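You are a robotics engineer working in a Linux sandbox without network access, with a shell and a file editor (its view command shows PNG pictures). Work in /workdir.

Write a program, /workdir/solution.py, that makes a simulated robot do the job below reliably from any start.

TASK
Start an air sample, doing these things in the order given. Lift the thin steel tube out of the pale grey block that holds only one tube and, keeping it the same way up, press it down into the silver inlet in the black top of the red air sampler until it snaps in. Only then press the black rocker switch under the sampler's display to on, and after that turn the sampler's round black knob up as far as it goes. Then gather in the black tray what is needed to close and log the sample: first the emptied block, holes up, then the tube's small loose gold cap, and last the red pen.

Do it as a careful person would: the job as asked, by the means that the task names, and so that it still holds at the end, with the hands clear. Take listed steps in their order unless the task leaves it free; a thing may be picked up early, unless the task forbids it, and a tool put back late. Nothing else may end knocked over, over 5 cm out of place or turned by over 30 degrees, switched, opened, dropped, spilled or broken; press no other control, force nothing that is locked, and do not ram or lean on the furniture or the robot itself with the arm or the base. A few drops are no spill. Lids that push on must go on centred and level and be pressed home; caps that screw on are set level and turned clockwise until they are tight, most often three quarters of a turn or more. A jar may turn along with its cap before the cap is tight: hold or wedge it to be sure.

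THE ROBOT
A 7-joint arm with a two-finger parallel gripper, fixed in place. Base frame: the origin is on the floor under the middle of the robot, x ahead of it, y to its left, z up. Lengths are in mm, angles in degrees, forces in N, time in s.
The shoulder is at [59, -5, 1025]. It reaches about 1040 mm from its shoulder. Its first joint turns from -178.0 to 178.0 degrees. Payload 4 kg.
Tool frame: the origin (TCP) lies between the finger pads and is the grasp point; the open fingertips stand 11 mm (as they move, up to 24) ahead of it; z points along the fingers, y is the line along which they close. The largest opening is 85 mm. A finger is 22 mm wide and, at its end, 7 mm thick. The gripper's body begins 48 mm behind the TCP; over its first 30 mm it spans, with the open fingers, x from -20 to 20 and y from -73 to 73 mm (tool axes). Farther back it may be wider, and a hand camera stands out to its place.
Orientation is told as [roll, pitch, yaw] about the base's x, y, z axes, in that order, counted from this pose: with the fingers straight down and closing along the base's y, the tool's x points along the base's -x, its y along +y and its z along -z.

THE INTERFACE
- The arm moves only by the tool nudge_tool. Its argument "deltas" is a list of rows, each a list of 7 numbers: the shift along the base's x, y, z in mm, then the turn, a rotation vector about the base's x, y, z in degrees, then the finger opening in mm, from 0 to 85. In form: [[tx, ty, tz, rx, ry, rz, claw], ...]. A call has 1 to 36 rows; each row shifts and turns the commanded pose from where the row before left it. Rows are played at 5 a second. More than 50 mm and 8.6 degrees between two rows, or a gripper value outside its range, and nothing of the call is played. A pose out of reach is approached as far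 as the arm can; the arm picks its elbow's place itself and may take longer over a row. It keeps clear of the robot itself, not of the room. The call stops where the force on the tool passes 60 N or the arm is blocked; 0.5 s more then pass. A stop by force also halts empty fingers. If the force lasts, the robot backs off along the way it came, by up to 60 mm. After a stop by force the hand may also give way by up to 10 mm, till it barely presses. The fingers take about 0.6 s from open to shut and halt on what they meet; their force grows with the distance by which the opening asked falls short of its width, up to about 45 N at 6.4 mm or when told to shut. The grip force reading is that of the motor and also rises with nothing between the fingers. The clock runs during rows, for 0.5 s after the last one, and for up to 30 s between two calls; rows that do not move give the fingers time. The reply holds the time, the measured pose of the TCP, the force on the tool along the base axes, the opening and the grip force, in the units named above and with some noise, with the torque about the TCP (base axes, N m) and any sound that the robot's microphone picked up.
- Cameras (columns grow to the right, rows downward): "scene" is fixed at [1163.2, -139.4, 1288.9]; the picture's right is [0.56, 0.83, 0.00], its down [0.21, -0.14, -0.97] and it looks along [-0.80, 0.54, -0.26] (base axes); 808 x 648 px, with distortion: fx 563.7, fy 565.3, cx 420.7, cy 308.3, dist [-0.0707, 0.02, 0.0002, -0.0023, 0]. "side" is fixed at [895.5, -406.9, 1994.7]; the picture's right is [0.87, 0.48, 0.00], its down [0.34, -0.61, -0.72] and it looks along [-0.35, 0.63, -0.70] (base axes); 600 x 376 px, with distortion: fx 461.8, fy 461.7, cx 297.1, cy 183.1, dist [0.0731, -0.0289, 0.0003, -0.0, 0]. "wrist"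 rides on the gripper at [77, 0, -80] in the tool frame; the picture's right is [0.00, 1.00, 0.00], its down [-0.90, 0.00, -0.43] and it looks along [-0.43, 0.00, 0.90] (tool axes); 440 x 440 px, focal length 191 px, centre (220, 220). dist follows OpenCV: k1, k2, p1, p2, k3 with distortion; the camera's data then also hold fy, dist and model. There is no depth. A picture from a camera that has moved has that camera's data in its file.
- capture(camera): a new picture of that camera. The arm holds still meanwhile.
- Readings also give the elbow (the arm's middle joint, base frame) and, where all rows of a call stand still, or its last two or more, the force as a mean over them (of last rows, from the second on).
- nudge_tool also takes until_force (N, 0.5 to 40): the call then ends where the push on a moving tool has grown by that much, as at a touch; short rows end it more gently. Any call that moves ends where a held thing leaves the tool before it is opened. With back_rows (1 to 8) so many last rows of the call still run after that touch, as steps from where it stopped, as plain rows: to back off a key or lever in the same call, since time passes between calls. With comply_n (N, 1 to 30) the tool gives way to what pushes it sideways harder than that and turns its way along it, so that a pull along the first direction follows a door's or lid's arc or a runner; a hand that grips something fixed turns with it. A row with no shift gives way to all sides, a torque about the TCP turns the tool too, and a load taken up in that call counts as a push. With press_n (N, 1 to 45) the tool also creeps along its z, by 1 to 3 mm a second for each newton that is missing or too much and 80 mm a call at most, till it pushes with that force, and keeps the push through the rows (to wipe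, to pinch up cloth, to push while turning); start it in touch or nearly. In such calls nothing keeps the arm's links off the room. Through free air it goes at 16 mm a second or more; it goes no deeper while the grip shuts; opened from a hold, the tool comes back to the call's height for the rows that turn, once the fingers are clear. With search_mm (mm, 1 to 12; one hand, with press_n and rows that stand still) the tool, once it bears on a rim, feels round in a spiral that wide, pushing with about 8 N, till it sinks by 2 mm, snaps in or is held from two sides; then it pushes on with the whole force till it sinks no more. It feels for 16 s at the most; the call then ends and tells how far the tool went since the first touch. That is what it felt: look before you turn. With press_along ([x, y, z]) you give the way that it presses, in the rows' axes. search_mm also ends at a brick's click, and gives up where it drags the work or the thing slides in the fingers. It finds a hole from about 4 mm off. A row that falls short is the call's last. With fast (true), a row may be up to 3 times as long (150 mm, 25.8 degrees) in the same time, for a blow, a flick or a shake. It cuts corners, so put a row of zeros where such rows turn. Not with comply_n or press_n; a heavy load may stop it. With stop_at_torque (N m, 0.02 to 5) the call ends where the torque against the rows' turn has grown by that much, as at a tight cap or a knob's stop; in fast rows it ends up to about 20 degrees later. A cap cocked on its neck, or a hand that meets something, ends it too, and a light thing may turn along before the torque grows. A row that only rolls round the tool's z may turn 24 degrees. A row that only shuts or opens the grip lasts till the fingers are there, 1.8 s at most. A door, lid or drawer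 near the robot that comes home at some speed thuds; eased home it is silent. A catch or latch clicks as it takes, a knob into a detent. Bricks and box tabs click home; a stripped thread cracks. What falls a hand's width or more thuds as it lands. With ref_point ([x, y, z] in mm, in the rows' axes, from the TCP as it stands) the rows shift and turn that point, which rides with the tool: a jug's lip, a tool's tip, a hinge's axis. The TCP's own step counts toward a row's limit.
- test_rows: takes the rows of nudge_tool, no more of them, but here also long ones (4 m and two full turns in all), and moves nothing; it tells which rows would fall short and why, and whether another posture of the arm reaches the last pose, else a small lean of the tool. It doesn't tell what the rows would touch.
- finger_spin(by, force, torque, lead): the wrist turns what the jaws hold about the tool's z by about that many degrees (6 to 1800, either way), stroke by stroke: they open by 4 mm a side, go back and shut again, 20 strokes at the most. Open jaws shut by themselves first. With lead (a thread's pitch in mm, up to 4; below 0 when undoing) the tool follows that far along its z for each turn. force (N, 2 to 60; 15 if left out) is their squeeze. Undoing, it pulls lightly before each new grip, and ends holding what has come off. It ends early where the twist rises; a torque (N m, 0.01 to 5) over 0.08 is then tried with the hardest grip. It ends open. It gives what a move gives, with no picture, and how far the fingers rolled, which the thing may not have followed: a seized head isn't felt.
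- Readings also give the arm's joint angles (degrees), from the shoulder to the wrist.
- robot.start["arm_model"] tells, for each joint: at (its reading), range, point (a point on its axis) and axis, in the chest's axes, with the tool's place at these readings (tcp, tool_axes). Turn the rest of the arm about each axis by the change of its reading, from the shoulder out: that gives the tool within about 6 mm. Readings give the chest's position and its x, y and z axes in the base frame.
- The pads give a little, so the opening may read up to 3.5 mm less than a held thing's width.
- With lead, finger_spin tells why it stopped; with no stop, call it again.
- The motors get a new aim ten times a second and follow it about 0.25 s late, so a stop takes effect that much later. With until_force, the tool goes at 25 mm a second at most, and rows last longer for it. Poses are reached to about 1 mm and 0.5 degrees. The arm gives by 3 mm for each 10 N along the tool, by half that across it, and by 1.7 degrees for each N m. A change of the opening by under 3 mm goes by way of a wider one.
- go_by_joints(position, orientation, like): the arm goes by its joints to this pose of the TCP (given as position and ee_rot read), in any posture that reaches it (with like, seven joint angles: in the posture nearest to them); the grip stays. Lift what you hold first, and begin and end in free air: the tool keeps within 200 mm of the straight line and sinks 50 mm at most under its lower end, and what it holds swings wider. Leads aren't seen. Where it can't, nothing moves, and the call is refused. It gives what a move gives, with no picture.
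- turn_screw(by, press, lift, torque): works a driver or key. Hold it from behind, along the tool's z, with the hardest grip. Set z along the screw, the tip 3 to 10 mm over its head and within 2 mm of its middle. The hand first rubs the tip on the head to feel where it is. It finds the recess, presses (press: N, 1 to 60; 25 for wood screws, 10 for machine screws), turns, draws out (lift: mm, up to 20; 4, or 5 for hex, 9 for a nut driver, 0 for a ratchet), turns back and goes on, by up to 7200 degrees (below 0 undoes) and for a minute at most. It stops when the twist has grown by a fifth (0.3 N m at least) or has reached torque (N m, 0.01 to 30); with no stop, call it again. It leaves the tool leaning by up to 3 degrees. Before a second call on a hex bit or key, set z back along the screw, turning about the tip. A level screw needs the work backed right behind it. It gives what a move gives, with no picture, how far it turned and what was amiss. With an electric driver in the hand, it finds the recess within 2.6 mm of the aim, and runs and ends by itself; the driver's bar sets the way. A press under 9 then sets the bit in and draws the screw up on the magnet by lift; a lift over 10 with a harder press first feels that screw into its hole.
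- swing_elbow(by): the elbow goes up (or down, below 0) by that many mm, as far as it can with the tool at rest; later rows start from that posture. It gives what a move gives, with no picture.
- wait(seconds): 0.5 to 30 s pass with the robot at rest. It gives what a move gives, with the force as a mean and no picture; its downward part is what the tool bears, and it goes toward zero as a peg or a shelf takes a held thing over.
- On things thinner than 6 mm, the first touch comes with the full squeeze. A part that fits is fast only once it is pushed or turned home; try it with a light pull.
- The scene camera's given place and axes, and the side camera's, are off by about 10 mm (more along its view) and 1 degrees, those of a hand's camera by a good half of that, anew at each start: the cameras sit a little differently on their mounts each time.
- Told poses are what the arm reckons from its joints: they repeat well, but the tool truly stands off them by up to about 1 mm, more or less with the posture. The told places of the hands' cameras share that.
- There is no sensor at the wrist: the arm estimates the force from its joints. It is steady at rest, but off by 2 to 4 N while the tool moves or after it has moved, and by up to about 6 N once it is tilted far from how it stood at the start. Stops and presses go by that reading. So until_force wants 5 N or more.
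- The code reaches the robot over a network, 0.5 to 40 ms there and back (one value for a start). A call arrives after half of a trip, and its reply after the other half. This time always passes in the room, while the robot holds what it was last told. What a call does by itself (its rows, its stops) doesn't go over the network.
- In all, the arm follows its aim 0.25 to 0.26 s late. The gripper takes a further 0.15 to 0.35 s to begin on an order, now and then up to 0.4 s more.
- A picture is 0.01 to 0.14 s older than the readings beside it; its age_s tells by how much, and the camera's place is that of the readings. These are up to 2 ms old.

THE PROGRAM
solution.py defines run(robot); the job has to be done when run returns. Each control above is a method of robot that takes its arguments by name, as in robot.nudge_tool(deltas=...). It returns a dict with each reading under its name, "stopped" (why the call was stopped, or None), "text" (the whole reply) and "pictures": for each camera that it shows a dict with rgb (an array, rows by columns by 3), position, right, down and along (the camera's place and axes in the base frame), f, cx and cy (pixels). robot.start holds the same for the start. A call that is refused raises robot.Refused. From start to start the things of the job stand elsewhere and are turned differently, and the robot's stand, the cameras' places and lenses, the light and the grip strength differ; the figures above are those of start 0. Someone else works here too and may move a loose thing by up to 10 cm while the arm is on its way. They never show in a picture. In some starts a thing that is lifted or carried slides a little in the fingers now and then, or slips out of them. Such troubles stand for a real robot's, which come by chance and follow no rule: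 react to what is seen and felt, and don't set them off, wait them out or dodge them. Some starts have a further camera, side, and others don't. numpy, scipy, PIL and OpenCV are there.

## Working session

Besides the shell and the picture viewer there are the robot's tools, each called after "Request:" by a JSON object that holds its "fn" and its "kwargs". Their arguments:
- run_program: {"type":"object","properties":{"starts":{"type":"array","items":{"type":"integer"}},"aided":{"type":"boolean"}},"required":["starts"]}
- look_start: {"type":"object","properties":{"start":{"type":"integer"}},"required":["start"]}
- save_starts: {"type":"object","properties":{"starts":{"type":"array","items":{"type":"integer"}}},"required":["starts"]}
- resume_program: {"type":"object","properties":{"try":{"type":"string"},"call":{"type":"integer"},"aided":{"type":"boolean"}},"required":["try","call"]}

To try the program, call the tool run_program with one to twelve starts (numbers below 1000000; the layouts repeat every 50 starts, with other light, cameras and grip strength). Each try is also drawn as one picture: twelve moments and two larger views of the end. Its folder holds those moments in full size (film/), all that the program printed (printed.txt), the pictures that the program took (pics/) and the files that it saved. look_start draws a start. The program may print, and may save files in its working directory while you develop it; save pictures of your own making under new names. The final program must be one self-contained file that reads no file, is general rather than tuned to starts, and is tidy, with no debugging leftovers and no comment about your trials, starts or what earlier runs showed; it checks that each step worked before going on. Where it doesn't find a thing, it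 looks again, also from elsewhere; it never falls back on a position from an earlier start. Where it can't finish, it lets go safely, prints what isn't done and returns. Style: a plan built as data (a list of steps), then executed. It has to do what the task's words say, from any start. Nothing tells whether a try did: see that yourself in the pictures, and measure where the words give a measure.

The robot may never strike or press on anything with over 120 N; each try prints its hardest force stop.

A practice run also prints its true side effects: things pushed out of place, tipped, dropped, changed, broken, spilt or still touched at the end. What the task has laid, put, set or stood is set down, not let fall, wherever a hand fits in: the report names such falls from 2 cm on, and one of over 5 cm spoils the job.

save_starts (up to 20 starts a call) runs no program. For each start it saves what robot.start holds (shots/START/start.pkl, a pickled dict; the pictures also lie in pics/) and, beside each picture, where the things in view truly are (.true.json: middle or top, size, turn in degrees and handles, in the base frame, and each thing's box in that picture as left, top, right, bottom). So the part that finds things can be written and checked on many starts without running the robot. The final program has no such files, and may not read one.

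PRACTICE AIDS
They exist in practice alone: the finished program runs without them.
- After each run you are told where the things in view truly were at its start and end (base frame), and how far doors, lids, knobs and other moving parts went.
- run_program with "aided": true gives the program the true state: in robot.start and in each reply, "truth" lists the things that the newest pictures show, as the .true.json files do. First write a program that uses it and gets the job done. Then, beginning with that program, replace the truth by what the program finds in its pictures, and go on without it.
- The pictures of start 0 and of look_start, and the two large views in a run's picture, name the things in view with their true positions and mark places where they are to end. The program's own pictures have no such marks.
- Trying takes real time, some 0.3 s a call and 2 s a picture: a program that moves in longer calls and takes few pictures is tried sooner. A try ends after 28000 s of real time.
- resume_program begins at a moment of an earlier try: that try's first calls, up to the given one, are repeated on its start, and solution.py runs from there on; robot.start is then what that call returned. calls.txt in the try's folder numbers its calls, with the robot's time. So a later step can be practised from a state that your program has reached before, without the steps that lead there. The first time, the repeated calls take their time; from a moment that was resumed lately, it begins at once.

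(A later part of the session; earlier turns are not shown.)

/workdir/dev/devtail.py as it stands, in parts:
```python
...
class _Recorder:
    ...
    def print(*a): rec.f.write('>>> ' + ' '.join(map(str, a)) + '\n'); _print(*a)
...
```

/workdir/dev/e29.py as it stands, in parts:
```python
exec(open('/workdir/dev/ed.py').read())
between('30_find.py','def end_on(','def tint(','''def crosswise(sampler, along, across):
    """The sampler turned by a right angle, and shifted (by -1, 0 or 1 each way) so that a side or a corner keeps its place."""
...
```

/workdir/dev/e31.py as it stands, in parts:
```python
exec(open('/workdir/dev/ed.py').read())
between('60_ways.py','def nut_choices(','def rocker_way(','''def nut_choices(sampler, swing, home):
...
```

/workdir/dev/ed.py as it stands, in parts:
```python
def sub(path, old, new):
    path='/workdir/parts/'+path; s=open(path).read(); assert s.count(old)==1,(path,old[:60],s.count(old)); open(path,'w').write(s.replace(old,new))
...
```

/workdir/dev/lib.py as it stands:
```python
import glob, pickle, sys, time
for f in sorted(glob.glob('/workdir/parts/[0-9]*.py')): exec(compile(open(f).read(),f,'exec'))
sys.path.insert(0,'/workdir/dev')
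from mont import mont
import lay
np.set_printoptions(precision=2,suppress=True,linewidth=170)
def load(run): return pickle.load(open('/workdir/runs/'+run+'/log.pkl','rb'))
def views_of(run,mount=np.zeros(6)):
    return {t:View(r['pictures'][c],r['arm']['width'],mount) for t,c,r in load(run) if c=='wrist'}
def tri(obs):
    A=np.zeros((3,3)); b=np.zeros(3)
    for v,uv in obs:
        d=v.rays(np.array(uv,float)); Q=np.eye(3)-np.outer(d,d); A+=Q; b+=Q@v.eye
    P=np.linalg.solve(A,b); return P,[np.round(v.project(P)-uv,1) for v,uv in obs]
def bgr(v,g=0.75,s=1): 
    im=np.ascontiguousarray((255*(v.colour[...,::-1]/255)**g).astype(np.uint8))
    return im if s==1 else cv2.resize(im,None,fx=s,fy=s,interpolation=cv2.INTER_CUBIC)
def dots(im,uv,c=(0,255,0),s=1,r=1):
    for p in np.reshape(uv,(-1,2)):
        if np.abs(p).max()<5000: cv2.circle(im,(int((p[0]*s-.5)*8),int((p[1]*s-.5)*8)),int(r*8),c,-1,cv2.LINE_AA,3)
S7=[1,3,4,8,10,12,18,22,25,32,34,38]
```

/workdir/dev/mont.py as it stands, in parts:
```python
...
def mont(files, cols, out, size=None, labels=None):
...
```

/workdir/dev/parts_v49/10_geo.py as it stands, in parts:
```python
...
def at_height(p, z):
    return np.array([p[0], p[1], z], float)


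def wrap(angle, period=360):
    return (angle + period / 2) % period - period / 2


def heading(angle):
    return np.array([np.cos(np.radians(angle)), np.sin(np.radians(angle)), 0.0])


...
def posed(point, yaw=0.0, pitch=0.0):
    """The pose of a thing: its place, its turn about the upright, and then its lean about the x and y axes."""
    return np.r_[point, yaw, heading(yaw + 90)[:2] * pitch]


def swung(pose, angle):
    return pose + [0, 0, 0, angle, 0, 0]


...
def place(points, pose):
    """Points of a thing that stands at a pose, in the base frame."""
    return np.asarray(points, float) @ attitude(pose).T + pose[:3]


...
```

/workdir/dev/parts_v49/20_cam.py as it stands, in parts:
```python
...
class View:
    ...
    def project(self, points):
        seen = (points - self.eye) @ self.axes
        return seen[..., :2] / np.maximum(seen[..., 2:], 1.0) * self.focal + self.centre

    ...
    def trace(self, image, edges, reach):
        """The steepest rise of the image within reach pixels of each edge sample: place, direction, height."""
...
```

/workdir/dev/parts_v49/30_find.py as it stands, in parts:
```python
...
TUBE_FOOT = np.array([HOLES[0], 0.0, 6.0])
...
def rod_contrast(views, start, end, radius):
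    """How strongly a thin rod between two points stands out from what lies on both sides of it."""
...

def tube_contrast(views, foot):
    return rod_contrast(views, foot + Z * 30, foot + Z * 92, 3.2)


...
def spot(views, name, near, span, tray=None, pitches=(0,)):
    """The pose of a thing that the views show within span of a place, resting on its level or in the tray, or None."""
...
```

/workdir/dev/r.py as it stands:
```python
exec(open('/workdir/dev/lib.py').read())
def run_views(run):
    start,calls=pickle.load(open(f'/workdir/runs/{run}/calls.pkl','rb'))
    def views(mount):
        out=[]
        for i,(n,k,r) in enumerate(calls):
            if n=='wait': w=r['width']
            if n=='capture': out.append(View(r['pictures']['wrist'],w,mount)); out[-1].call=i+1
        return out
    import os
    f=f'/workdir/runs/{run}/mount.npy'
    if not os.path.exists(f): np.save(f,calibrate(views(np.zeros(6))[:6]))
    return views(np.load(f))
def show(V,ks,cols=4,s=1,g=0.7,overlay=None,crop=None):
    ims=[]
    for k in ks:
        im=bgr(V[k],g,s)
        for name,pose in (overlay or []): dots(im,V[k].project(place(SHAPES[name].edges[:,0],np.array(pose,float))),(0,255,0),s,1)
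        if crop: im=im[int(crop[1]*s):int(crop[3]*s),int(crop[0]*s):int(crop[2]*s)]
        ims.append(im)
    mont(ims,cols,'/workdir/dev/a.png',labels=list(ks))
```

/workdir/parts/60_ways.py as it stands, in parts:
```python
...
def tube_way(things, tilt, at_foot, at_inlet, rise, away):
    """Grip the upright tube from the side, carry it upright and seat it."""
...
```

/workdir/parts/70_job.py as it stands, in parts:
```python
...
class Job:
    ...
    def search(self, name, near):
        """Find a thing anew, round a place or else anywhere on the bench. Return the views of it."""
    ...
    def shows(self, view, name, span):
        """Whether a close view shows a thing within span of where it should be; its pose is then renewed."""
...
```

Request:
{"fn": "run_program", "kwargs": {"starts": [98,148,90,91,92,93,94,95,96,97,99,198]}}

```text
start 98: the program ran to its end; ended at 662 s after 333 calls; force stops 0; side effects: none; picture: runs/052_start98/film.png
truly, at the start (base frame, mm): air sampler middle [510.0, 651.0, 1025.0], turned 149.0 degrees; sampler switch middle [601.0, 703.0, 1026.0], turned to -11.0 degrees (shut -11.0, open 11.0); flow knob middle [525.0, 752.0, 1026.0], turned to -0.0 degrees (shut 0.0, open 180.0); tube block middle [272.0, 625.0, 867.0], turned -110.0 degrees; black tray top [530.0, 268.0, 854.0], turned -41.0 degrees; tube cap middle [297.0, 481.0, 858.0], turned -45.0 degrees; pen middle [327.0, 368.0, 857.0], turned -128.0 degrees; black tray middle [530.0, 268.0, 877.0], turned -41.0 degrees
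truly, at the end (base frame, mm): air sampler middle [513.0, 658.0, 1025.0], turned 150.0 degrees; sampler switch middle [603.0, 712.0, 1027.0], turned to 11.0 degrees (shut -11.0, open 11.0); flow knob middle [526.0, 759.0, 1026.0], turned to 179.1 degrees (shut 0.0, open 180.0); tube block middle [509.0, 246.0, 871.0], turned -40.0 degrees; black tray top [530.0, 268.0, 854.0], turned -41.0 degrees; pen middle [556.0, 297.0, 861.0], turned 139.0 degrees
truly, parts that move: sampler switch turns from -11 (shut) to 11 (open) degrees: -11 at the start, -11 to 11 on the way, 11 at the end; flow knob turns from 0 (shut) to 180 (open) degrees: -0 at the start, -0 to 180 on the way, 179.1 at the end
The job is done.

start 148: the program ran to its end; ended at 702 s after 348 calls; force stops 0; side effects: none; picture: runs/052_start148/film.png
truly, at the start (base frame, mm): air sampler middle [510.0, 651.0, 1025.0], turned 149.0 degrees; sampler switch middle [601.0, 703.0, 1026.0], turned to -11.0 degrees (shut -11.0, open 11.0); flow knob middle [525.0, 752.0, 1026.0], turned to -0.0 degrees (shut 0.0, open 180.0); tube block middle [272.0, 625.0, 867.0], turned -110.0 degrees; black tray top [530.0, 268.0, 854.0], turned -41.0 degrees; tube cap middle [297.0, 481.0, 858.0], turned -45.0 degrees; pen middle [327.0, 368.0, 857.0], turned -128.0 degrees; black tray middle [530.0, 268.0, 877.0], turned -41.0 degrees
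truly, at the end (base frame, mm): air sampler middle [508.0, 657.0, 1025.0], turned 149.0 degrees; sampler switch middle [598.0, 710.0, 1027.0], turned to 11.0 degrees (shut -11.0, open 11.0); flow knob middle [522.0, 759.0, 1026.0], turned to 179.9 degrees (shut 0.0, open 180.0); tube block middle [510.0, 244.0, 871.0], turned -41.0 degrees; black tray top [530.0, 268.0, 854.0], turned -41.0 degrees; tube cap middle [461.0, 325.0, 862.0], turned -73.0 degrees; pen middle [555.0, 299.0, 861.0], turned 139.0 degrees
truly, parts that move: sampler switch turns from -11 (shut) to 11 (open) degrees: -11 at the start, -11 to 11 on the way, 11 at the end; flow knob turns from 0 (shut) to 180 (open) degrees: -0 at the start, -0 to 180 on the way, 179.9 at the end
The job is done.

start 90: the program ran to its end; ended at 299 s after 164 calls; force stops 0; side effects: none; picture: runs/052_start90/film.png
truly, at the start (base frame, mm): air sampler middle [434.0, 660.0, 1025.0], turned 13.0 degrees; sampler switch middle [405.0, 560.0, 1026.0], turned to -11.0 degrees (shut -11.0, open 11.0); flow knob middle [494.0, 577.0, 1026.0], turned to -0.0 degrees (shut 0.0, open 180.0); tube block middle [164.0, 621.0, 867.0], turned 133.0 degrees; black tray top [574.0, 136.0, 854.0], turned 127.0 degrees; tube cap middle [226.0, 481.0, 858.0], turned -45.0 degrees; pen middle [342.0, 369.0, 857.0], turned -132.0 degrees; black tray middle [574.0, 136.0, 877.0], turned 127.0 degrees
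truly, at the end (base frame, mm): air sampler middle [434.0, 660.0, 1025.0], turned 13.0 degrees; sampler switch middle [405.0, 560.0, 1027.0], turned to 11.0 degrees (shut -11.0, open 11.0); flow knob middle [494.0, 577.0, 1026.0], turned to 180.0 degrees (shut 0.0, open 180.0); tube block middle [547.0, 116.0, 871.0], turned 128.0 degrees; black tray top [574.0, 136.0, 854.0], turned 127.0 degrees; tube cap middle [517.0, 207.0, 862.0], turned -35.0 degrees; pen middle [605.0, 156.0, 861.0], turned 128.0 degrees
truly, parts that move: sampler switch turns from -11 (shut) to 11 (open) degrees: -11 at the start, -11 to 11 on the way, 11 at the end; flow knob turns from 0 (shut) to 180 (open) degrees: -0 at the start, -0 to 180 on the way, 180 at the end; lab balance tare button slides from 0 (shut) to 2 (open) mm: -0 at the start, -0 to -0 on the way, -0 at the end; lab balance side door slides from 0 (shut) to 108 (open) mm: 0 at the start, 0 to 0 on the way, 0 at the end
The job is done.

start 91: the program ran to its end; ended at 301 s after 167 calls; force stops 0; side effects: none; picture: runs/052_start91/film.png
truly, at the start (base frame, mm): air sampler middle [456.0, 657.0, 1025.0], turned 36.0 degrees; sampler switch middle [469.0, 554.0, 1026.0], turned to -11.0 degrees (shut -11.0, open 11.0); flow knob middle [544.0, 604.0, 1026.0], turned to -0.0 degrees (shut 0.0, open 180.0); tube block middle [203.0, 640.0, 867.0], turned 9.0 degrees; black tray top [474.0, 247.0, 854.0], turned -45.0 degrees; tube cap middle [226.0, 481.0, 858.0], turned -45.0 degrees; pen middle [218.0, 343.0, 857.0], turned 113.0 degrees; black tray middle [474.0, 247.0, 877.0], turned -45.0 degrees
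truly, at the end (base frame, mm): air sampler middle [457.0, 657.0, 1025.0], turned 36.0 degrees; sampler switch middle [470.0, 554.0, 1027.0], turned to 11.0 degrees (shut -11.0, open 11.0); flow knob middle [545.0, 604.0, 1026.0], turned to 180.0 degrees (shut 0.0, open 180.0); tube block middle [449.0, 225.0, 871.0], turned -45.0 degrees; black tray top [472.0, 250.0, 854.0], turned -45.0 degrees; tube cap middle [407.0, 313.0, 862.0], turned -32.0 degrees; pen middle [504.0, 278.0, 860.0], turned 135.0 degrees
truly, parts that move: sampler switch turns from -11 (shut) to 11 (open) degrees: -11 at the start, -11 to 11 on the way, 11 at the end; flow knob turns from 0 (shut) to 180 (open) degrees: -0 at the start, -0 to 180 on the way, 180 at the end; lab balance tare button slides from 0 (shut) to 2 (open) mm: -0 at the start, -0 to -0 on the way, -0 at the end; lab balance side door slides from 0 (shut) to 108 (open) mm: 0 at the start, 0 to 0 on the way, 0 at the end
The job is done.

start 92: the program ran to its end; ended at 516 s after 287 calls; force stops 0; side effects: none; picture: runs/052_start92/film.png
truly, at the start (base frame, mm): air sampler middle [795.0, 189.0, 1025.0], turned -57.0 degrees; sampler switch middle [691.0, 182.0, 1026.0], turned to -11.0 degrees (shut -11.0, open 11.0); flow knob middle [737.0, 105.0, 1026.0], turned to -0.0 degrees (shut 0.0, open 180.0); tube block middle [496.0, 450.0, 867.0], turned 87.0 degrees; black tray top [480.0, -182.0, 854.0], turned -170.0 degrees; tube cap middle [500.0, 230.0, 858.0], turned -90.0 degrees; pen middle [457.0, 119.0, 857.0], turned -17.0 degrees; black tray middle [480.0, -182.0, 877.0], turned -170.0 degrees; petri dish middle [690.0, -90.0, 859.0], turned -90.0 degrees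; safety drawer middle [543.0, -245.0, 719.0], slid to 0.0 (shut 0.0, open 360.0)
truly, at the end (base frame, mm): air sampler middle [795.0, 189.0, 1025.0], turned -57.0 degrees; sampler switch middle [691.0, 182.0, 1027.0], turned to 11.0 degrees (shut -11.0, open 11.0); flow knob middle [737.0, 105.0, 1026.0], turned to 179.8 degrees (shut 0.0, open 180.0); tube block middle [537.0, -170.0, 871.0], turned 100.0 degrees; black tray top [480.0, -182.0, 854.0], turned -170.0 degrees; tube cap middle [397.0, -195.0, 862.0], turned 10.0 degrees; pen middle [463.0, -184.0, 861.0], turned -82.0 degrees; sorbent tube middle [782.0, 181.0, 1246.0], turned 89.0 degrees
truly, parts that move: sampler switch turns from -11 (shut) to 11 (open) degrees: -11 at the start, -11 to 11 on the way, 11 at the end; flow knob turns from 0 (shut) to 180 (open) degrees: -0 at the start, -0 to 179.8 on the way, 179.8 at the end; safety drawer slides from 0 (shut) to 360 (open) mm: 0 at the start, 0 to 0 on the way, 0 at the end; lab balance tare button slides from 0 (shut) to 2 (open) mm: -0 at the start, -0 to -0 on the way, -0 at the end; record drawer slides from 0 (shut) to 360 (open) mm: 0 at the start, 0 to 0 on the way, 0 at the end; sample drawer slides from 0 (shut) to 360 (open) mm: 0 at the start, 0 to 0 on the way, 0 at the end; lab balance side door slides from 0 (shut) to 108 (open) mm: 0 at the start, 0 to 0 on the way, 0 at the end
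put the block in the tray: stopped in row 3: the held thing left the tool; the commanded pose is now the measured one
put the block in the tray: stopped in row 8: the held thing left the tool; the commanded pose is now the measured one
put the cap in the tray: stopped in row 13: the held thing left the tool; the commanded pose is now the measured one
put the cap in the tray: the fingers halted at 17 mm, not at 11
put the cap in the tray: the fingers halted at 18 mm, not at 11
put the cap in the tray: the fingers halted at 0 mm, not at 11
letting go: stopped in row 3: the held thing left the tool; the commanded pose is now the measured one
The job is done.

start 93: the program ran to its end; ended at 296 s after 162 calls; force stops 0; side effects: none; picture: runs/052_start93/film.png
truly, at the start (base frame, mm): air sampler middle [520.0, 645.0, 1025.0], turned -43.0 degrees; sampler switch middle [421.0, 613.0, 1026.0], turned to -11.0 degrees (shut -11.0, open 11.0); flow knob middle [484.0, 549.0, 1026.0], turned to -0.0 degrees (shut 0.0, open 180.0); tube block middle [129.0, 667.0, 867.0], turned 107.0 degrees; black tray top [650.0, 101.0, 854.0], turned -136.0 degrees; tube cap middle [297.0, 481.0, 858.0], turned -45.0 degrees; pen middle [344.0, 368.0, 857.0], turned -69.0 degrees; black tray middle [650.0, 101.0, 877.0], turned -136.0 degrees
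truly, at the end (base frame, mm): air sampler middle [520.0, 644.0, 1025.0], turned -43.0 degrees; sampler switch middle [421.0, 612.0, 1027.0], turned to 11.0 degrees (shut -11.0, open 11.0); flow knob middle [484.0, 548.0, 1026.0], turned to 180.0 degrees (shut 0.0, open 180.0); tube block middle [688.0, 141.0, 871.0], turned 134.0 degrees; black tray top [650.0, 101.0, 854.0], turned -136.0 degrees; tube cap middle [582.0, 37.0, 862.0], turned -59.0 degrees; pen middle [633.0, 85.0, 860.0], turned -49.0 degrees
truly, parts that move: sampler switch turns from -11 (shut) to 11 (open) degrees: -11 at the start, -11 to 11 on the way, 11 at the end; flow knob turns from 0 (shut) to 180 (open) degrees: -0 at the start, -0 to 180 on the way, 180 at the end; record drawer slides from 0 (shut) to 360 (open) mm: 0 at the start, 0 to 0 on the way, 0 at the end; sample drawer slides from 0 (shut) to 360 (open) mm: 0 at the start, 0 to 0 on the way, 0 at the end; safety drawer slides from 0 (shut) to 360 (open) mm: 0 at the start, 0 to 0 on the way, 0 at the end; lab balance tare button slides from 0 (shut) to 2 (open) mm: -0 at the start, -0 to -0 on the way, -0 at the end; lab balance side door slides from 0 (shut) to 108 (open) mm: 0 at the start, 0 to 0 on the way, 0 at the end; cloth drawer slides from 0 (shut) to 360 (open) mm: 0 at the start, 0 to 0 on the way, 0 at the end
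The job is done.

start 94: the program ran to its end; ended at 384 s after 215 calls; force stops 0; side effects: none; picture: runs/052_start94/film.png
truly, at the start (base frame, mm): air sampler middle [396.0, 726.0, 1025.0], turned -20.0 degrees; sampler switch middle [318.0, 658.0, 1026.0], turned to -11.0 degrees (shut -11.0, open 11.0); flow knob middle [401.0, 624.0, 1026.0], turned to -0.0 degrees (shut 0.0, open 180.0); tube block middle [62.0, 795.0, 867.0], turned 164.0 degrees; black tray top [598.0, 214.0, 854.0], turned 31.0 degrees; tube cap middle [226.0, 552.0, 858.0], turned -45.0 degrees; pen middle [303.0, 465.0, 857.0], turned 149.0 degrees; black tray middle [598.0, 214.0, 877.0], turned 31.0 degrees
truly, at the end (base frame, mm): air sampler middle [396.0, 726.0, 1025.0], turned -20.0 degrees; sampler switch middle [318.0, 658.0, 1027.0], turned to 11.0 degrees (shut -11.0, open 11.0); flow knob middle [401.0, 624.0, 1026.0], turned to 180.0 degrees (shut 0.0, open 180.0); tube block middle [644.0, 239.0, 871.0], turned 121.0 degrees; black tray top [598.0, 214.0, 854.0], turned 31.0 degrees; tube cap middle [519.0, 168.0, 862.0], turned -71.0 degrees; pen middle [584.0, 202.0, 861.0], turned 121.0 degrees
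truly, parts that move: sampler switch turns from -11 (shut) to 11 (open) degrees: -11 at the start, -11 to 11 on the way, 11 at the end; flow knob turns from 0 (shut) to 180 (open) degrees: -0 at the start, -0 to 180 on the way, 180 at the end; record drawer slides from 0 (shut) to 360 (open) mm: 0 at the start, 0 to 0 on the way, 0 at the end; sample drawer slides from 0 (shut) to 360 (open) mm: 0 at the start, 0 to 0 on the way, 0 at the end; safety drawer slides from 0 (shut) to 360 (open) mm: 0 at the start, 0 to 0 on the way, 0 at the end; lab balance tare button slides from 0 (shut) to 2 (open) mm: -0 at the start, -0 to -0 on the way, -0 at the end; lab balance side door slides from 0 (shut) to 108 (open) mm: 0 at the start, 0 to 0 on the way, 0 at the end
put the block in the tray: stopped in row 4: the held thing left the tool; the commanded pose is now the measured one
put the pen in the tray: the pen is not where it was
The job is done.

start 95: the program ran to its end; ended at 2592 s after 1535 calls; force stops 0; side effects: air sampler was pushed out of place; sampler knob was not taken as far as it goes; picture: runs/052_start95/film.png
truly, at the start (base frame, mm): air sampler middle [343.0, 711.0, 1025.0], turned 86.0 degrees; sampler switch middle [430.0, 654.0, 1026.0], turned to -11.0 degrees (shut -11.0, open 11.0); flow knob middle [439.0, 744.0, 1026.0], turned to -0.0 degrees (shut 0.0, open 180.0); tube block middle [1.0, 781.0, 867.0], turned 78.0 degrees; black tray top [503.0, 147.0, 854.0], turned 148.0 degrees; tube cap middle [191.0, 516.0, 858.0], turned -45.0 degrees; pen middle [304.0, 438.0, 857.0], turned -125.0 degrees; black tray middle [503.0, 147.0, 877.0], turned 148.0 degrees
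truly, at the end (base frame, mm): air sampler middle [345.0, 735.0, 1025.0], turned 47.0 degrees; sampler switch middle [378.0, 636.0, 1026.0], turned to -11.0 degrees (shut -11.0, open 11.0); flow knob middle [441.0, 701.0, 1026.0], turned to 0.0 degrees (shut 0.0, open 180.0); tube block middle [5.0, 781.0, 867.0], turned 79.0 degrees; black tray top [503.0, 147.0, 854.0], turned 148.0 degrees; tube cap middle [191.0, 516.0, 858.0], turned -45.0 degrees; pen middle [304.0, 438.0, 857.0], turned -125.0 degrees; sorbent tube middle [6.0, 746.0, 905.0], turned 86.0 degrees
truly, parts that move: sampler switch turns from -11 (shut) to 11 (open) degrees: -11 at the start, -11 to -11 on the way, -11 at the end; flow knob turns from 0 (shut) to 180 (open) degrees: -0 at the start, -0 to -0 on the way, 0 at the end; lab balance tare button slides from 0 (shut) to 2 (open) mm: -0 at the start, -0 to -0 on the way, -0 at the end; lab balance side door slides from 0 (shut) to 108 (open) mm: 0 at the start, 0 to 0 on the way, 0 at the end
press the tube into the inlet: the tube is not in the block
press the tube into the inlet: not found: standing tube
press the tube into the inlet: not found: standing tube
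press the tube into the inlet: not found: standing tube
press the tube into the inlet: not found: standing tube
press the tube into the inlet: not found: standing tube
press the tube into the inlet: not found: standing tube
press the tube into the inlet: not found: standing tube
press the tube into the inlet: not found: standing tube
press the tube into the inlet: not found: standing tube
press the tube into the inlet: not found: standing tube
press the tube into the inlet: not found: standing tube
Not done: press the tube into the inlet; press the switch to on; turn the knob up; turn the sampler back as it stood; make sure that the tube is still seated; put the block in the tray; put the cap in the tray; put the pen in the tray; make sure that the tube has stayed seated; take the hand clear

start 96: the program ran to its end; ended at 311 s after 170 calls; force stops 0; side effects: none; picture: runs/052_start96/film.png
truly, at the start (base frame, mm): air sampler middle [626.0, 123.0, 1025.0], turned -21.0 degrees; sampler switch middle [548.0, 55.0, 1026.0], turned to -11.0 degrees (shut -11.0, open 11.0); flow knob middle [631.0, 21.0, 1026.0], turned to -0.0 degrees (shut 0.0, open 180.0); tube block middle [541.0, 407.0, 867.0], turned -179.0 degrees; black tray top [426.0, -178.0, 854.0], turned -175.0 degrees; tube cap middle [450.0, 180.0, 858.0], turned -90.0 degrees; pen middle [353.0, 153.0, 857.0], turned -87.0 degrees; black tray middle [426.0, -178.0, 877.0], turned -175.0 degrees; petri dish middle [640.0, -140.0, 859.0], turned -90.0 degrees; ink pad middle [820.0, -80.0, 860.0], turned -90.0 degrees; lab balance tare button middle [761.0, -380.0, 913.0], slid to -0.0 (shut 0.0, open 2.0)
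truly, at the end (base frame, mm): air sampler middle [626.0, 123.0, 1025.0], turned -21.0 degrees; sampler switch middle [548.0, 55.0, 1027.0], turned to 11.0 degrees (shut -11.0, open 11.0); flow knob middle [631.0, 21.0, 1026.0], turned to 180.0 degrees (shut 0.0, open 180.0); tube block middle [371.0, -181.0, 871.0], turned -86.0 degrees; black tray top [429.0, -178.0, 854.0], turned -175.0 degrees; tube cap middle [520.0, -169.0, 862.0], turned -56.0 degrees; pen middle [442.0, -177.0, 861.0], turned -86.0 degrees; sorbent tube middle [621.0, 109.0, 1246.0], turned 153.0 degrees; black tray middle [429.0, -178.0, 877.0], turned -175.0 degrees
truly, parts that move: sampler switch turns from -11 (shut) to 11 (open) degrees: -11 at the start, -11 to 11 on the way, 11 at the end; flow knob turns from 0 (shut) to 180 (open) degrees: -0 at the start, -0 to 180 on the way, 180 at the end; lab balance tare button slides from 0 (shut) to 2 (open) mm: -0 at the start, -0 to -0 on the way, -0 at the end; record drawer slides from 0 (shut) to 360 (open) mm: 0 at the start, 0 to 0 on the way, 0 at the end; lab balance side door slides from 0 (shut) to 108 (open) mm: 0 at the start, 0 to 0 on the way, 0 at the end
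The job is done.

start 97: the program ran to its end; ended at 291 s after 158 calls; force stops 0; side effects: none; picture: runs/052_start97/film.png
truly, at the start (base frame, mm): air sampler middle [406.0, 518.0, 1025.0], turned -59.0 degrees; sampler switch middle [302.0, 514.0, 1026.0], turned to -11.0 degrees (shut -11.0, open 11.0); flow knob middle [347.0, 435.0, 1026.0], turned to -0.0 degrees (shut 0.0, open 180.0); tube block middle [126.0, 611.0, 867.0], turned 3.0 degrees; black tray top [413.0, 144.0, 854.0], turned 135.0 degrees; tube cap middle [226.0, 410.0, 858.0], turned -45.0 degrees; pen middle [253.0, 341.0, 857.0], turned 62.0 degrees; black tray middle [413.0, 144.0, 877.0], turned 135.0 degrees; petri dish middle [587.0, 318.0, 859.0], turned -45.0 degrees; safety drawer middle [592.0, 104.0, 719.0], slid to 0.0 (shut 0.0, open 360.0)
truly, at the end (base frame, mm): air sampler middle [407.0, 518.0, 1025.0], turned -58.0 degrees; sampler switch middle [303.0, 512.0, 1027.0], turned to 11.0 degrees (shut -11.0, open 11.0); flow knob middle [348.0, 434.0, 1026.0], turned to 180.0 degrees (shut 0.0, open 180.0); tube block middle [390.0, 121.0, 871.0], turned -45.0 degrees; black tray top [413.0, 144.0, 854.0], turned 135.0 degrees; tube cap middle [348.0, 209.0, 862.0], turned -87.0 degrees; pen middle [438.0, 170.0, 861.0], turned -45.0 degrees
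truly, parts that move: sampler switch turns from -11 (shut) to 11 (open) degrees: -11 at the start, -11 to 11 on the way, 11 at the end; flow knob turns from 0 (shut) to 180 (open) degrees: -0 at the start, -0 to 180 on the way, 180 at the end; safety drawer slides from 0 (shut) to 360 (open) mm: 0 at the start, 0 to 0 on the way, 0 at the end; record drawer slides from 0 (shut) to 360 (open) mm: 0 at the start, 0 to 0 on the way, 0 at the end; sample drawer slides from 0 (shut) to 360 (open) mm: 0 at the start, 0 to 0 on the way, 0 at the end; lab balance tare button slides from 0 (shut) to 2 (open) mm: -0 at the start, -0 to -0 on the way, -0 at the end
The job is done.

start 99: the program ran to its end; ended at 470 s after 252 calls; force stops 0; side effects: none; picture: runs/052_start99/film.png
truly, at the start (base frame, mm): air sampler middle [461.0, 576.0, 1025.0], turned 82.0 degrees; sampler switch middle [545.0, 514.0, 1026.0], turned to -11.0 degrees (shut -11.0, open 11.0); flow knob middle [560.0, 603.0, 1026.0], turned to -0.0 degrees (shut 0.0, open 180.0); tube block middle [55.0, 684.0, 867.0], turned -113.0 degrees; black tray top [549.0, 57.0, 854.0], turned -122.0 degrees; tube cap middle [226.0, 410.0, 858.0], turned -45.0 degrees; pen middle [375.0, 258.0, 857.0], turned 5.0 degrees; black tray middle [549.0, 57.0, 877.0], turned -122.0 degrees
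truly, at the end (base frame, mm): air sampler middle [461.0, 578.0, 1025.0], turned 81.0 degrees; sampler switch middle [544.0, 515.0, 1027.0], turned to 11.0 degrees (shut -11.0, open 11.0); flow knob middle [560.0, 604.0, 1026.0], turned to 180.0 degrees (shut 0.0, open 180.0); tube block middle [579.0, 105.0, 871.0], turned 147.0 degrees; black tray top [549.0, 57.0, 854.0], turned -122.0 degrees; tube cap middle [499.0, -19.0, 862.0], turned -96.0 degrees; pen middle [536.0, 38.0, 860.0], turned -35.0 degrees
truly, parts that move: sampler switch turns from -11 (shut) to 11 (open) degrees: -11 at the start, -11 to 11 on the way, 11 at the end; flow knob turns from 0 (shut) to 180 (open) degrees: -0 at the start, -0 to 180 on the way, 180 at the end; lab balance tare button slides from 0 (shut) to 2 (open) mm: -0 at the start, -0 to -0 on the way, -0 at the end; lab balance side door slides from 0 (shut) to 108 (open) mm: 0 at the start, 0 to 0 on the way, 0 at the end
The job is done.

start 198: the program ran to its end; ended at 685 s after 352 calls; force stops 0; side effects: none; picture: runs/052_start198/film.png
truly, at the start (base frame, mm): air sampler middle [510.0, 651.0, 1025.0], turned 149.0 degrees; sampler switch middle [601.0, 703.0, 1026.0], turned to -11.0 degrees (shut -11.0, open 11.0); flow knob middle [525.0, 752.0, 1026.0], turned to -0.0 degrees (shut 0.0, open 180.0); tube block middle [272.0, 625.0, 867.0], turned -110.0 degrees; black tray top [530.0, 268.0, 854.0], turned -41.0 degrees; tube cap middle [297.0, 481.0, 858.0], turned -45.0 degrees; pen middle [327.0, 368.0, 857.0], turned -128.0 degrees; black tray middle [530.0, 268.0, 877.0], turned -41.0 degrees
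truly, at the end (base frame, mm): air sampler middle [504.0, 653.0, 1025.0], turned 149.0 degrees; sampler switch middle [594.0, 706.0, 1027.0], turned to 11.0 degrees (shut -11.0, open 11.0); flow knob middle [518.0, 754.0, 1026.0], turned to 179.7 degrees (shut 0.0, open 180.0); tube block middle [508.0, 245.0, 871.0], turned -41.0 degrees; black tray top [530.0, 268.0, 854.0], turned -41.0 degrees; tube cap middle [460.0, 327.0, 862.0], turned -102.0 degrees; pen middle [553.0, 298.0, 861.0], turned 140.0 degrees
truly, parts that move: sampler switch turns from -11 (shut) to 11 (open) degrees: -11 at the start, -11 to 11 on the way, 11 at the end; flow knob turns from 0 (shut) to 180 (open) degrees: -0 at the start, -0 to 180 on the way, 179.7 at the end; lab balance tare button slides from 0 (shut) to 2 (open) mm: -0 at the start, -0 to -0 on the way, -0 at the end
The job is done.
```

```bash
cd /workdir; grep -v go_by runs/052_start95/trace.txt | sed -n '1,75p' | grep -E "picture|^==|^--|>>>|^   " | cut -c1-260; cat > dev/t98.py <<'E'
exec(open('/workdir/dev/r.py').read())
start,calls=pickle.load(open('/workdir/runs/052_start95/calls.pkl','rb'))
V=run_views('052_start95')[:24]
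true=posed([5,781,852],79)
for k,v in enumerate(V):
    f=place(TUBE_FOOT,true); g=place(TUBE_FOOT,swung(true,180))
    print(k,v.project(f+Z*60).round(0),round(tube_contrast([v],f),2),round(tube_contrast([v],g),2))
ims=[]
for k in range(24):
    uv=V[k].project(place(TUBE_FOOT,true)+Z*40)
    if not V[k].shows(uv[None])[0]: continue
    s=4; im=bgr(V[k],0.7,s); im=cv2.copyMakeBorder(im,240,240,240,240,cv2.BORDER_CONSTANT); x,y=(uv*s).astype(int)+240
    ims.append((k,im[y-220:y+220,x-220:x+220]))
mont([i for k,i in ims[:12]],4,'/workdir/dev/a.png',labels=[k for k,i in ims[:12]])
E
python dev/t98.py
```

```text
== find the things
7 picture 0
11 picture 1
43 picture 2
47 picture 3
51 picture 4
   sampler=[358.9, 708.6, 852.0, 85.9, 0.0, 0.0] tray=[502.2, 146.2, 852.0, 148.2, 0.0, 0.0] block=[0.0, 781.9, 852.0, 257.7, 0.0, 0.0] cap=[190.4, 515.7, 852.0, 32.1, 0.0, 0.0] pen=[317.3, 455.3, 852.0, 234.5, 0.0, 0.0]
== bring the sampler's controls within reach
56 picture 5
66 picture 6
-- nut_way (np.float64(-37.93957395977469), 0, 55, array([358.94100081, 708.60728329, 852.        ,  85.89226702,
         0.        ,   0.        ]), 90)
88 picture 7
97 picture 8
   tray=[502.2, 146.2, 852.0, 148.2, 0.0, 0.0] block=[0.0, 781.9, 852.0, 257.7, 0.0, 0.0] cap=[190.4, 515.7, 852.0, 32.1, 0.0, 0.0] pen=[317.3, 455.3, 852.0, 234.5, 0.0, 0.0] sampler=[356.9, 724.1, 852.0, 48.1, 0.0, 0.0]
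== press the tube into the inlet
105 picture 9
111 picture 10
-- tube_way (70, 0, 0, 0.5, 0)
120 picture 11
>>> press the tube into the inlet: the tube is not in the block
126 picture 12
131 picture 13
135 picture 14
139 picture 15
143 picture 16
149 picture 17
155 picture 18
161 picture 19
165 picture 20
171 picture 21
178 picture 22
184 picture 23
188 picture 24
217 picture 25
221 picture 26
225 picture 27
229 picture 28
233 picture 29
237 picture 30
241 picture 31
245 picture 32
>>> press the tube into the inlet: not found: standing tube
252 picture 33
257 picture 34
261 picture 35
265 picture 36
0 [-112.  462.] 0.0 0.0
1 [-41. 235.] 0.0 0.0
2 [135. 218.] -0.04 0.01
3 [-55. 322.] 0.0 0.0
4 [-508.  803.] 0.0 0.0
5 [100. 188.] 0.14 0.0
6 [ 81. 361.] 0.0 0.01
7 [ 97. 190.] 0.07 -0.01
8 [ 86. 362.] 0.0 0.01
9 [ 75. 260.] 0.24 -0.01
10 [ 73. 421.] 0.0 0.0
11 [204. 292.] 0.04 0.01
12 [203. 188.] 0.01 0.0
13 [231. 192.] 0.42 0.01
14 [203. 188.] 0.01 0.02
15 [231. 192.] 0.42 0.01
16 [217. 221.] 0.0 0.0
17 [217. 168.] 0.01 -0.0
18 [ 74. 260.] 0.01 -0.02
19 [ 74. 424.] 0.0 0.0
20 [ 46. 352.] -0.03 0.02
21 [ 95. 243.] 0.0 -0.01
22 [ 84. 529.] 0.0 0.0
23 [-115.  466.] 0.0 0.0
```

View /workdir/dev/a.png

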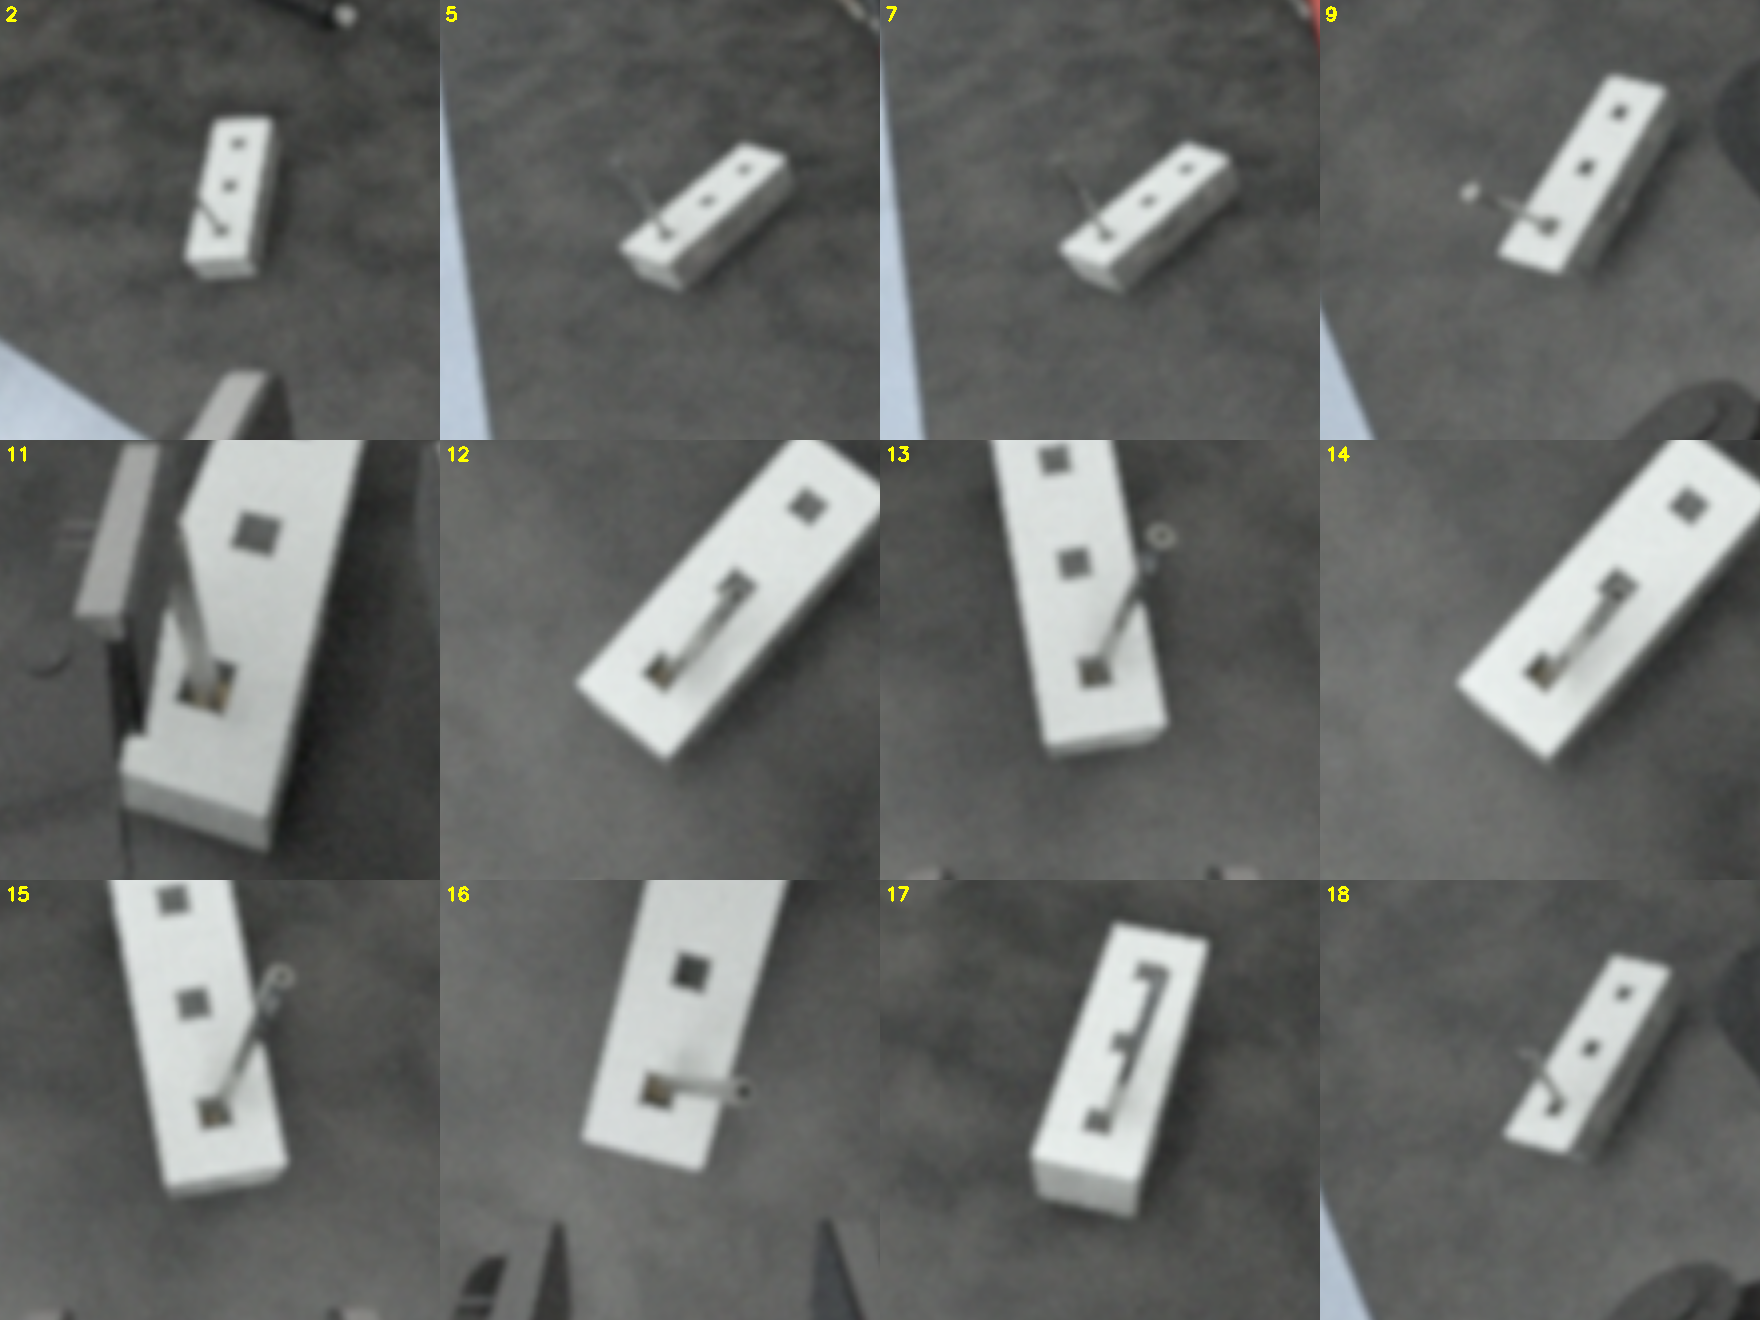

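```bash
cd /workdir; cat > dev/t99.py <<'E'
exec(open('/workdir/dev/r.py').read())
import re,os
LE=[0*Z]+[heading(a)*np.tan(np.radians(l)) for l,n in ((5,6),(10,12)) for a in np.arange(n)*360/n]
def lean_c(views,foot): 
    c=[rod_contrast(views,foot+(Z+l)*30,foot+(Z+l)*92,3.2) for l in LE]; return max(c),int(np.argmax(c))
runs=[os.path.basename(r) for r in sorted(glob.glob('/workdir/runs/04[4589]_*')+glob.glob('/workdir/runs/052_*')+glob.glob('/workdir/runs/040_*'))]
for run in runs[int(sys.argv[1])::2]:
    tr=open(f'/workdir/runs/{run}/trace.txt').read()
    V=run_views(run)
    n0=len(re.findall('picture',tr.split('== bring')[0]))
    b=np.r_[eval(re.search(r' block=(\[[^]]*\])',tr).group(1))]
    S=V[:min(n0,6)]; f,g=place(TUBE_FOOT,b),place(TUBE_FOOT,swung(b,180))
    out=f'{run} survey {tube_contrast(S,f):.2f} {tube_contrast(S,g):.2f} lean {lean_c(S,f)[0]:.2f} {lean_c(S,g)[0]:.2f}'
    m=re.search(r'-- tube_way.*\n(?:.*\n)*?\d+ picture (\d+)',tr); v=[V[int(m.group(1))]]
    p=spot(v,'block',b,12)
    if p is not None:
        p[3]=b[3]+wrap(p[3]-b[3],180); f=place(TUBE_FOOT,p); out+=f' close {tube_contrast(v,f):.2f} {lean_c(v,f)[0]:.2f}'
    else: out+=' close nan nan'
    m=re.search(r"-- gather_way \('block'.*\n(?:.*\n)*?\d+ picture (\d+)",tr)
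    if m:
        v=[V[int(m.group(1))]]; p=spot(v,'block',b,12)
        if p is not None: out+=f' empty {max(tube_contrast(v,place(TUBE_FOOT,q)) for q in (p,swung(p,180))):.2f} {max(lean_c(v,place(TUBE_FOOT,q))[0] for q in (p,swung(p,180))):.2f}'
    print(out,flush=True)
if sys.argv[1]=='0':
    V=run_views('052_start95')
    for ks in ([12,13],[14,15],[16],[17],[33,34]):
        vs=[V[k] for k in ks]; p=spot(vs,'block',posed([0,780,852]),160)
        print('#',ks,p.round(1),[(round(tube_contrast(vs,place(TUBE_FOOT,q)),2),np.round(lean_c(vs,place(TUBE_FOOT,q)),2)) for q in (p,swung(p,180))])
E
(timeout 570 python dev/t99.py 0 > /tmp/a0 2>&1 & timeout 570 python dev/t99.py 1 > /tmp/a1 2>&1; wait); cat /tmp/a0 /tmp/a1 | grep -v '^#' | sort -k3 -g | awk 'NR<=16 || NR%6==0'; grep -h '^#' /tmp/a0; echo; cat /tmp/a0 /tmp/a1 | grep -v '^#' | awk '$9!="nan"{print $9,$10}' | sort -g | head -5; echo;  cat /tmp/a0 /tmp/a1 | grep empty | awk '{print $NF,$(NF-1),$1}' | sort -g | tail -8
```

```text
052_start95 survey 0.02 -0.01 lean 0.11 0.22 close 0.01 0.04
044_start187 survey 0.11 0.00 lean 0.11 0.02 close 0.61 0.63 empty 0.00 0.00
045_start213 survey 0.17 0.01 lean 0.21 0.02 close 0.63 0.65 empty 0.20 0.35
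049_start271 survey 0.18 0.01 lean 0.33 0.03 close 0.48 0.48 empty 0.00 0.10
049_start255 survey 0.20 -0.01 lean 0.22 0.01 close 0.49 0.50 empty 0.00 0.01
040_start183 survey 0.21 0.07 lean 0.38 0.18 close 0.31 0.44 empty 0.01 0.09
040_start180 survey 0.22 0.02 lean 0.22 0.03 close 0.46 0.59 empty 0.00 0.06
048_start221 survey 0.22 0.00 lean 0.31 0.02 close 0.58 0.58 empty 0.00 0.06
040_start174 survey 0.23 0.01 lean 0.23 0.07 close 0.75 0.75 empty 0.03 0.07
048_start217 survey 0.25 0.01 lean 0.28 0.02 close 0.51 0.51 empty 0.00 0.13
052_start90 survey 0.25 0.03 lean 0.30 0.08 close 0.53 0.68 empty 0.01 0.04
049_start275 survey 0.26 0.07 lean 0.26 0.08 close 0.49 0.86 empty 0.00 0.10
052_start91 survey 0.26 -0.02 lean 0.26 0.05 close 0.35 0.42 empty 0.01 0.02
044_start138 survey 0.27 0.01 lean 0.27 0.06 close 0.21 0.38 empty 0.00 0.06
048_start216 survey 0.28 -0.02 lean 0.28 0.02 close 0.36 0.36 empty 0.00 0.04
045_start138 survey 0.29 0.01 lean 0.29 0.07 close 0.27 0.35 empty 0.00 0.07
045_start211 survey 0.30 0.01 lean 0.30 0.02 close 0.40 0.43 empty 0.00 0.08
048_start223 survey 0.32 0.01 lean 0.32 0.03 close 0.48 0.49 empty 0.01 0.09
049_start288 survey 0.34 0.02 lean 0.34 0.06 close 0.41 0.45 empty 0.00 0.06
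049_start254 survey 0.36 0.01 lean 0.36 0.06 close 0.50 0.50 empty 0.02 0.02
052_start99 survey 0.38 0.02 lean 0.41 0.02 close 0.58 0.59 empty 0.01 0.09
052_start94 survey 0.39 -0.01 lean 0.39 0.07 close 0.74 0.76 empty 0.05 0.09
040_start177 survey 0.43 0.00 lean 0.43 0.09 close 0.58 0.63 empty 0.02 0.04
045_start205 survey 0.47 -0.00 lean 0.49 0.02 close 0.59 0.60 empty 0.01 0.02
048_start219 survey 0.49 0.01 lean 0.51 0.06 close 0.57 0.57 empty 0.00 0.03
040_start179 survey 0.54 0.01 lean 0.54 0.03 close 0.52 0.59 empty 0.00 0.03
# [12, 13] [  4.3 782.2 852.   78.7   0.    0. ] [(np.float32(0.13), array([0.38, 1.  ])), (np.float32(0.01), array([ 0.23, 16.  ]))]
# [14, 15] [  4.3 782.1 852.   78.9   0.    0. ] [(np.float32(0.09), array([0.35, 1.  ])), (np.float32(0.01), array([ 0.21, 16.  ]))]
# [16] [  4.1 781.4 852.   78.9   0.    0. ] [(0.0, array([ 0.07, 13.  ])), (0.0, array([0.07, 8.  ]))]
# [17] [  3.2 782.8 852.   79.1   0.    0. ] [(np.float32(0.01), array([0.76, 7.  ])), (np.float32(-0.0), array([ 0.03, 14.  ]))]
# [33, 34] [  4.5 782.2 852.   78.9   0.    0. ] [(np.float32(0.08), array([0.38, 1.  ])), (np.float32(0.03), array([ 0.21, 16.  ]))]

0.01 0.04
0.21 0.38
0.23 0.34
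0.27 0.35
0.27 0.65

0.13 0.00 048_start217
0.14 0.00 044_start188
0.15 0.00 044_start203
0.17 0.00 045_start203
0.21 0.00 049_start289
0.22 0.22 049_start260
0.35 0.20 045_start213
0.49 0.03 045_start210
```

```bash
cd /workdir; cat > dev/e32.py <<'E'
exec(open('/workdir/dev/ed.py').read())
sub('30_find.py','''def tube_contrast(views, foot):
    return rod_contrast(views, foot + Z * 30, foot + Z * 92, 3.2)
''','''def tube_contrast(views, foot, up=Z):
    return rod_contrast(views, foot + up * 30, foot + up * 92, 3.2)


def held_tube_evidence(views, block):
    """How clearly the two best views show the tube in the block's hole, in which it may lean."""
    foot = place(TUBE_FOOT, block)
    ups = [Z + heading(side) * lean for lean, step in ((0, 360), (0.09, 60), (0.18, 30)) for side in range(0, 360, step)]
    return max(min(sorted(tube_contrast([view], foot, up) for view in views)[-2:]) for up in ups)
''')
E
python dev/e32.py; cat > dev/t100.py <<'E'
exec(open('/workdir/dev/r.py').read())
import re,os
runs=[os.path.basename(r) for r in sorted(glob.glob('/workdir/runs/04[4589]_*')+glob.glob('/workdir/runs/052_*')+glob.glob('/workdir/runs/040_*')+glob.glob('/workdir/runs/03[89]_*'))]
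for run in runs[int(sys.argv[1])::2]:
    tr=open(f'/workdir/runs/{run}/trace.txt').read()
    V=run_views(run)
    n0=len(re.findall('picture',tr.split('== bring')[0]))
    b=np.r_[eval(re.search(r' block=(\[[^]]*\])',tr).group(1))]
    S=V[:min(n0,6)]
    print(f'S {run} {held_tube_evidence(S,b):.2f} {held_tube_evidence(S,swung(b,180)):.2f}',flush=True)
    # lookouts of the block
    m=re.search(r'-- tube_way.*\n(?:.*\n)*?\d+ picture (\d+)',tr); k0=int(m.group(1))
    for a in range(n0,min(len(V)-1,60)):
        va,vb=V[a],V[a+1]
        def target(v):
            z=v.tool_axes[:,2]; return v.tcp+z*230
        if np.linalg.norm(target(va)-target(vb))<8 and abs(target(va)[2]-852)<12 and np.linalg.norm(va.tcp-vb.tcp)>60:
            p=spot([va,vb],'block',at_height(target(va),852),160)
            if p is not None:
                e=sorted(held_tube_evidence([va,vb],q) for q in (p,swung(p,180))); o=max(tube_contrast([va,vb],place(TUBE_FOOT,q)) for q in (p,swung(p,180)))
                print(f'L {run} {a} {"before" if a<k0 else "after"} {e[1]:.2f} {e[0]:.2f} old {o:.2f}',flush=True)
E
(timeout 570 python dev/t100.py 0 > /tmp/a0 2>&1 & timeout 570 python dev/t100.py 1 > /tmp/a1 2>&1; wait); cat /tmp/a0 /tmp/a1 > /tmp/a; grep -c ^S /tmp/a; grep ^S /tmp/a | sort -k3 -g | head -8; echo; grep ^S /tmp/a | sort -k4 -g | tail -6; echo;  grep -c ^L /tmp/a; grep ^L /tmp/a | sort -k5 -g | tail -22; grep -v -E "^[SL]" /tmp/a | head
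```

```text
96
S 038_start158 0.00 0.00
S 038_start160 0.00 0.00
S 039_start163 0.00 0.02
S 039_start170 0.00 0.09
S 045_start208 0.00 0.00
S 045_start210 0.00 0.00
S 048_start218 0.00 0.03
S 049_start253 0.00 0.00

S 040_start182 0.39 0.14
S 040_start177 0.57 0.15
S 040_start178 0.55 0.15
S 040_start175 0.53 0.19
S 044_start189 0.48 0.19
S 044_start139 0.61 0.23

44
L 045_start209 16 after 0.03 0.00 old -0.00
L 052_start92 17 after 0.03 0.00 old 0.01
L 052_start94 16 after 0.03 0.02 old 0.02
L 052_start95 12 after 0.03 0.01 old 0.13
L 052_start95 13 after 0.03 0.01 old 0.13
L 052_start95 14 after 0.03 0.01 old 0.09
L 039_start162 16 after 0.04 0.00 old 0.03
L 044_start202 28 after 0.04 0.01 old 0.04
L 044_start202 9 after 0.04 0.01 old 0.01
L 049_start260 25 after 0.04 0.01 old 0.03
L 052_start95 54 after 0.04 0.03 old 0.08
L 049_start279 26 after 0.05 0.03 old 0.02
L 052_start95 56 after 0.05 0.04 old 0.13
L 044_start203 48 after 0.06 0.04 old 0.02
L 045_start213 18 after 0.06 0.01 old 0.03
L 049_start271 13 after 0.06 0.02 old 0.05
L 049_start279 30 after 0.06 0.03 old 0.01
L 049_start279 36 after 0.06 0.03 old 0.04
L 052_start95 34 after 0.06 0.05 old 0.08
L 052_start95 33 after 0.07 0.03 old 0.08
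L 052_start95 55 after 0.07 0.04 old 0.10
L 044_start203 50 after 0.11 0.03 old 0.03
```

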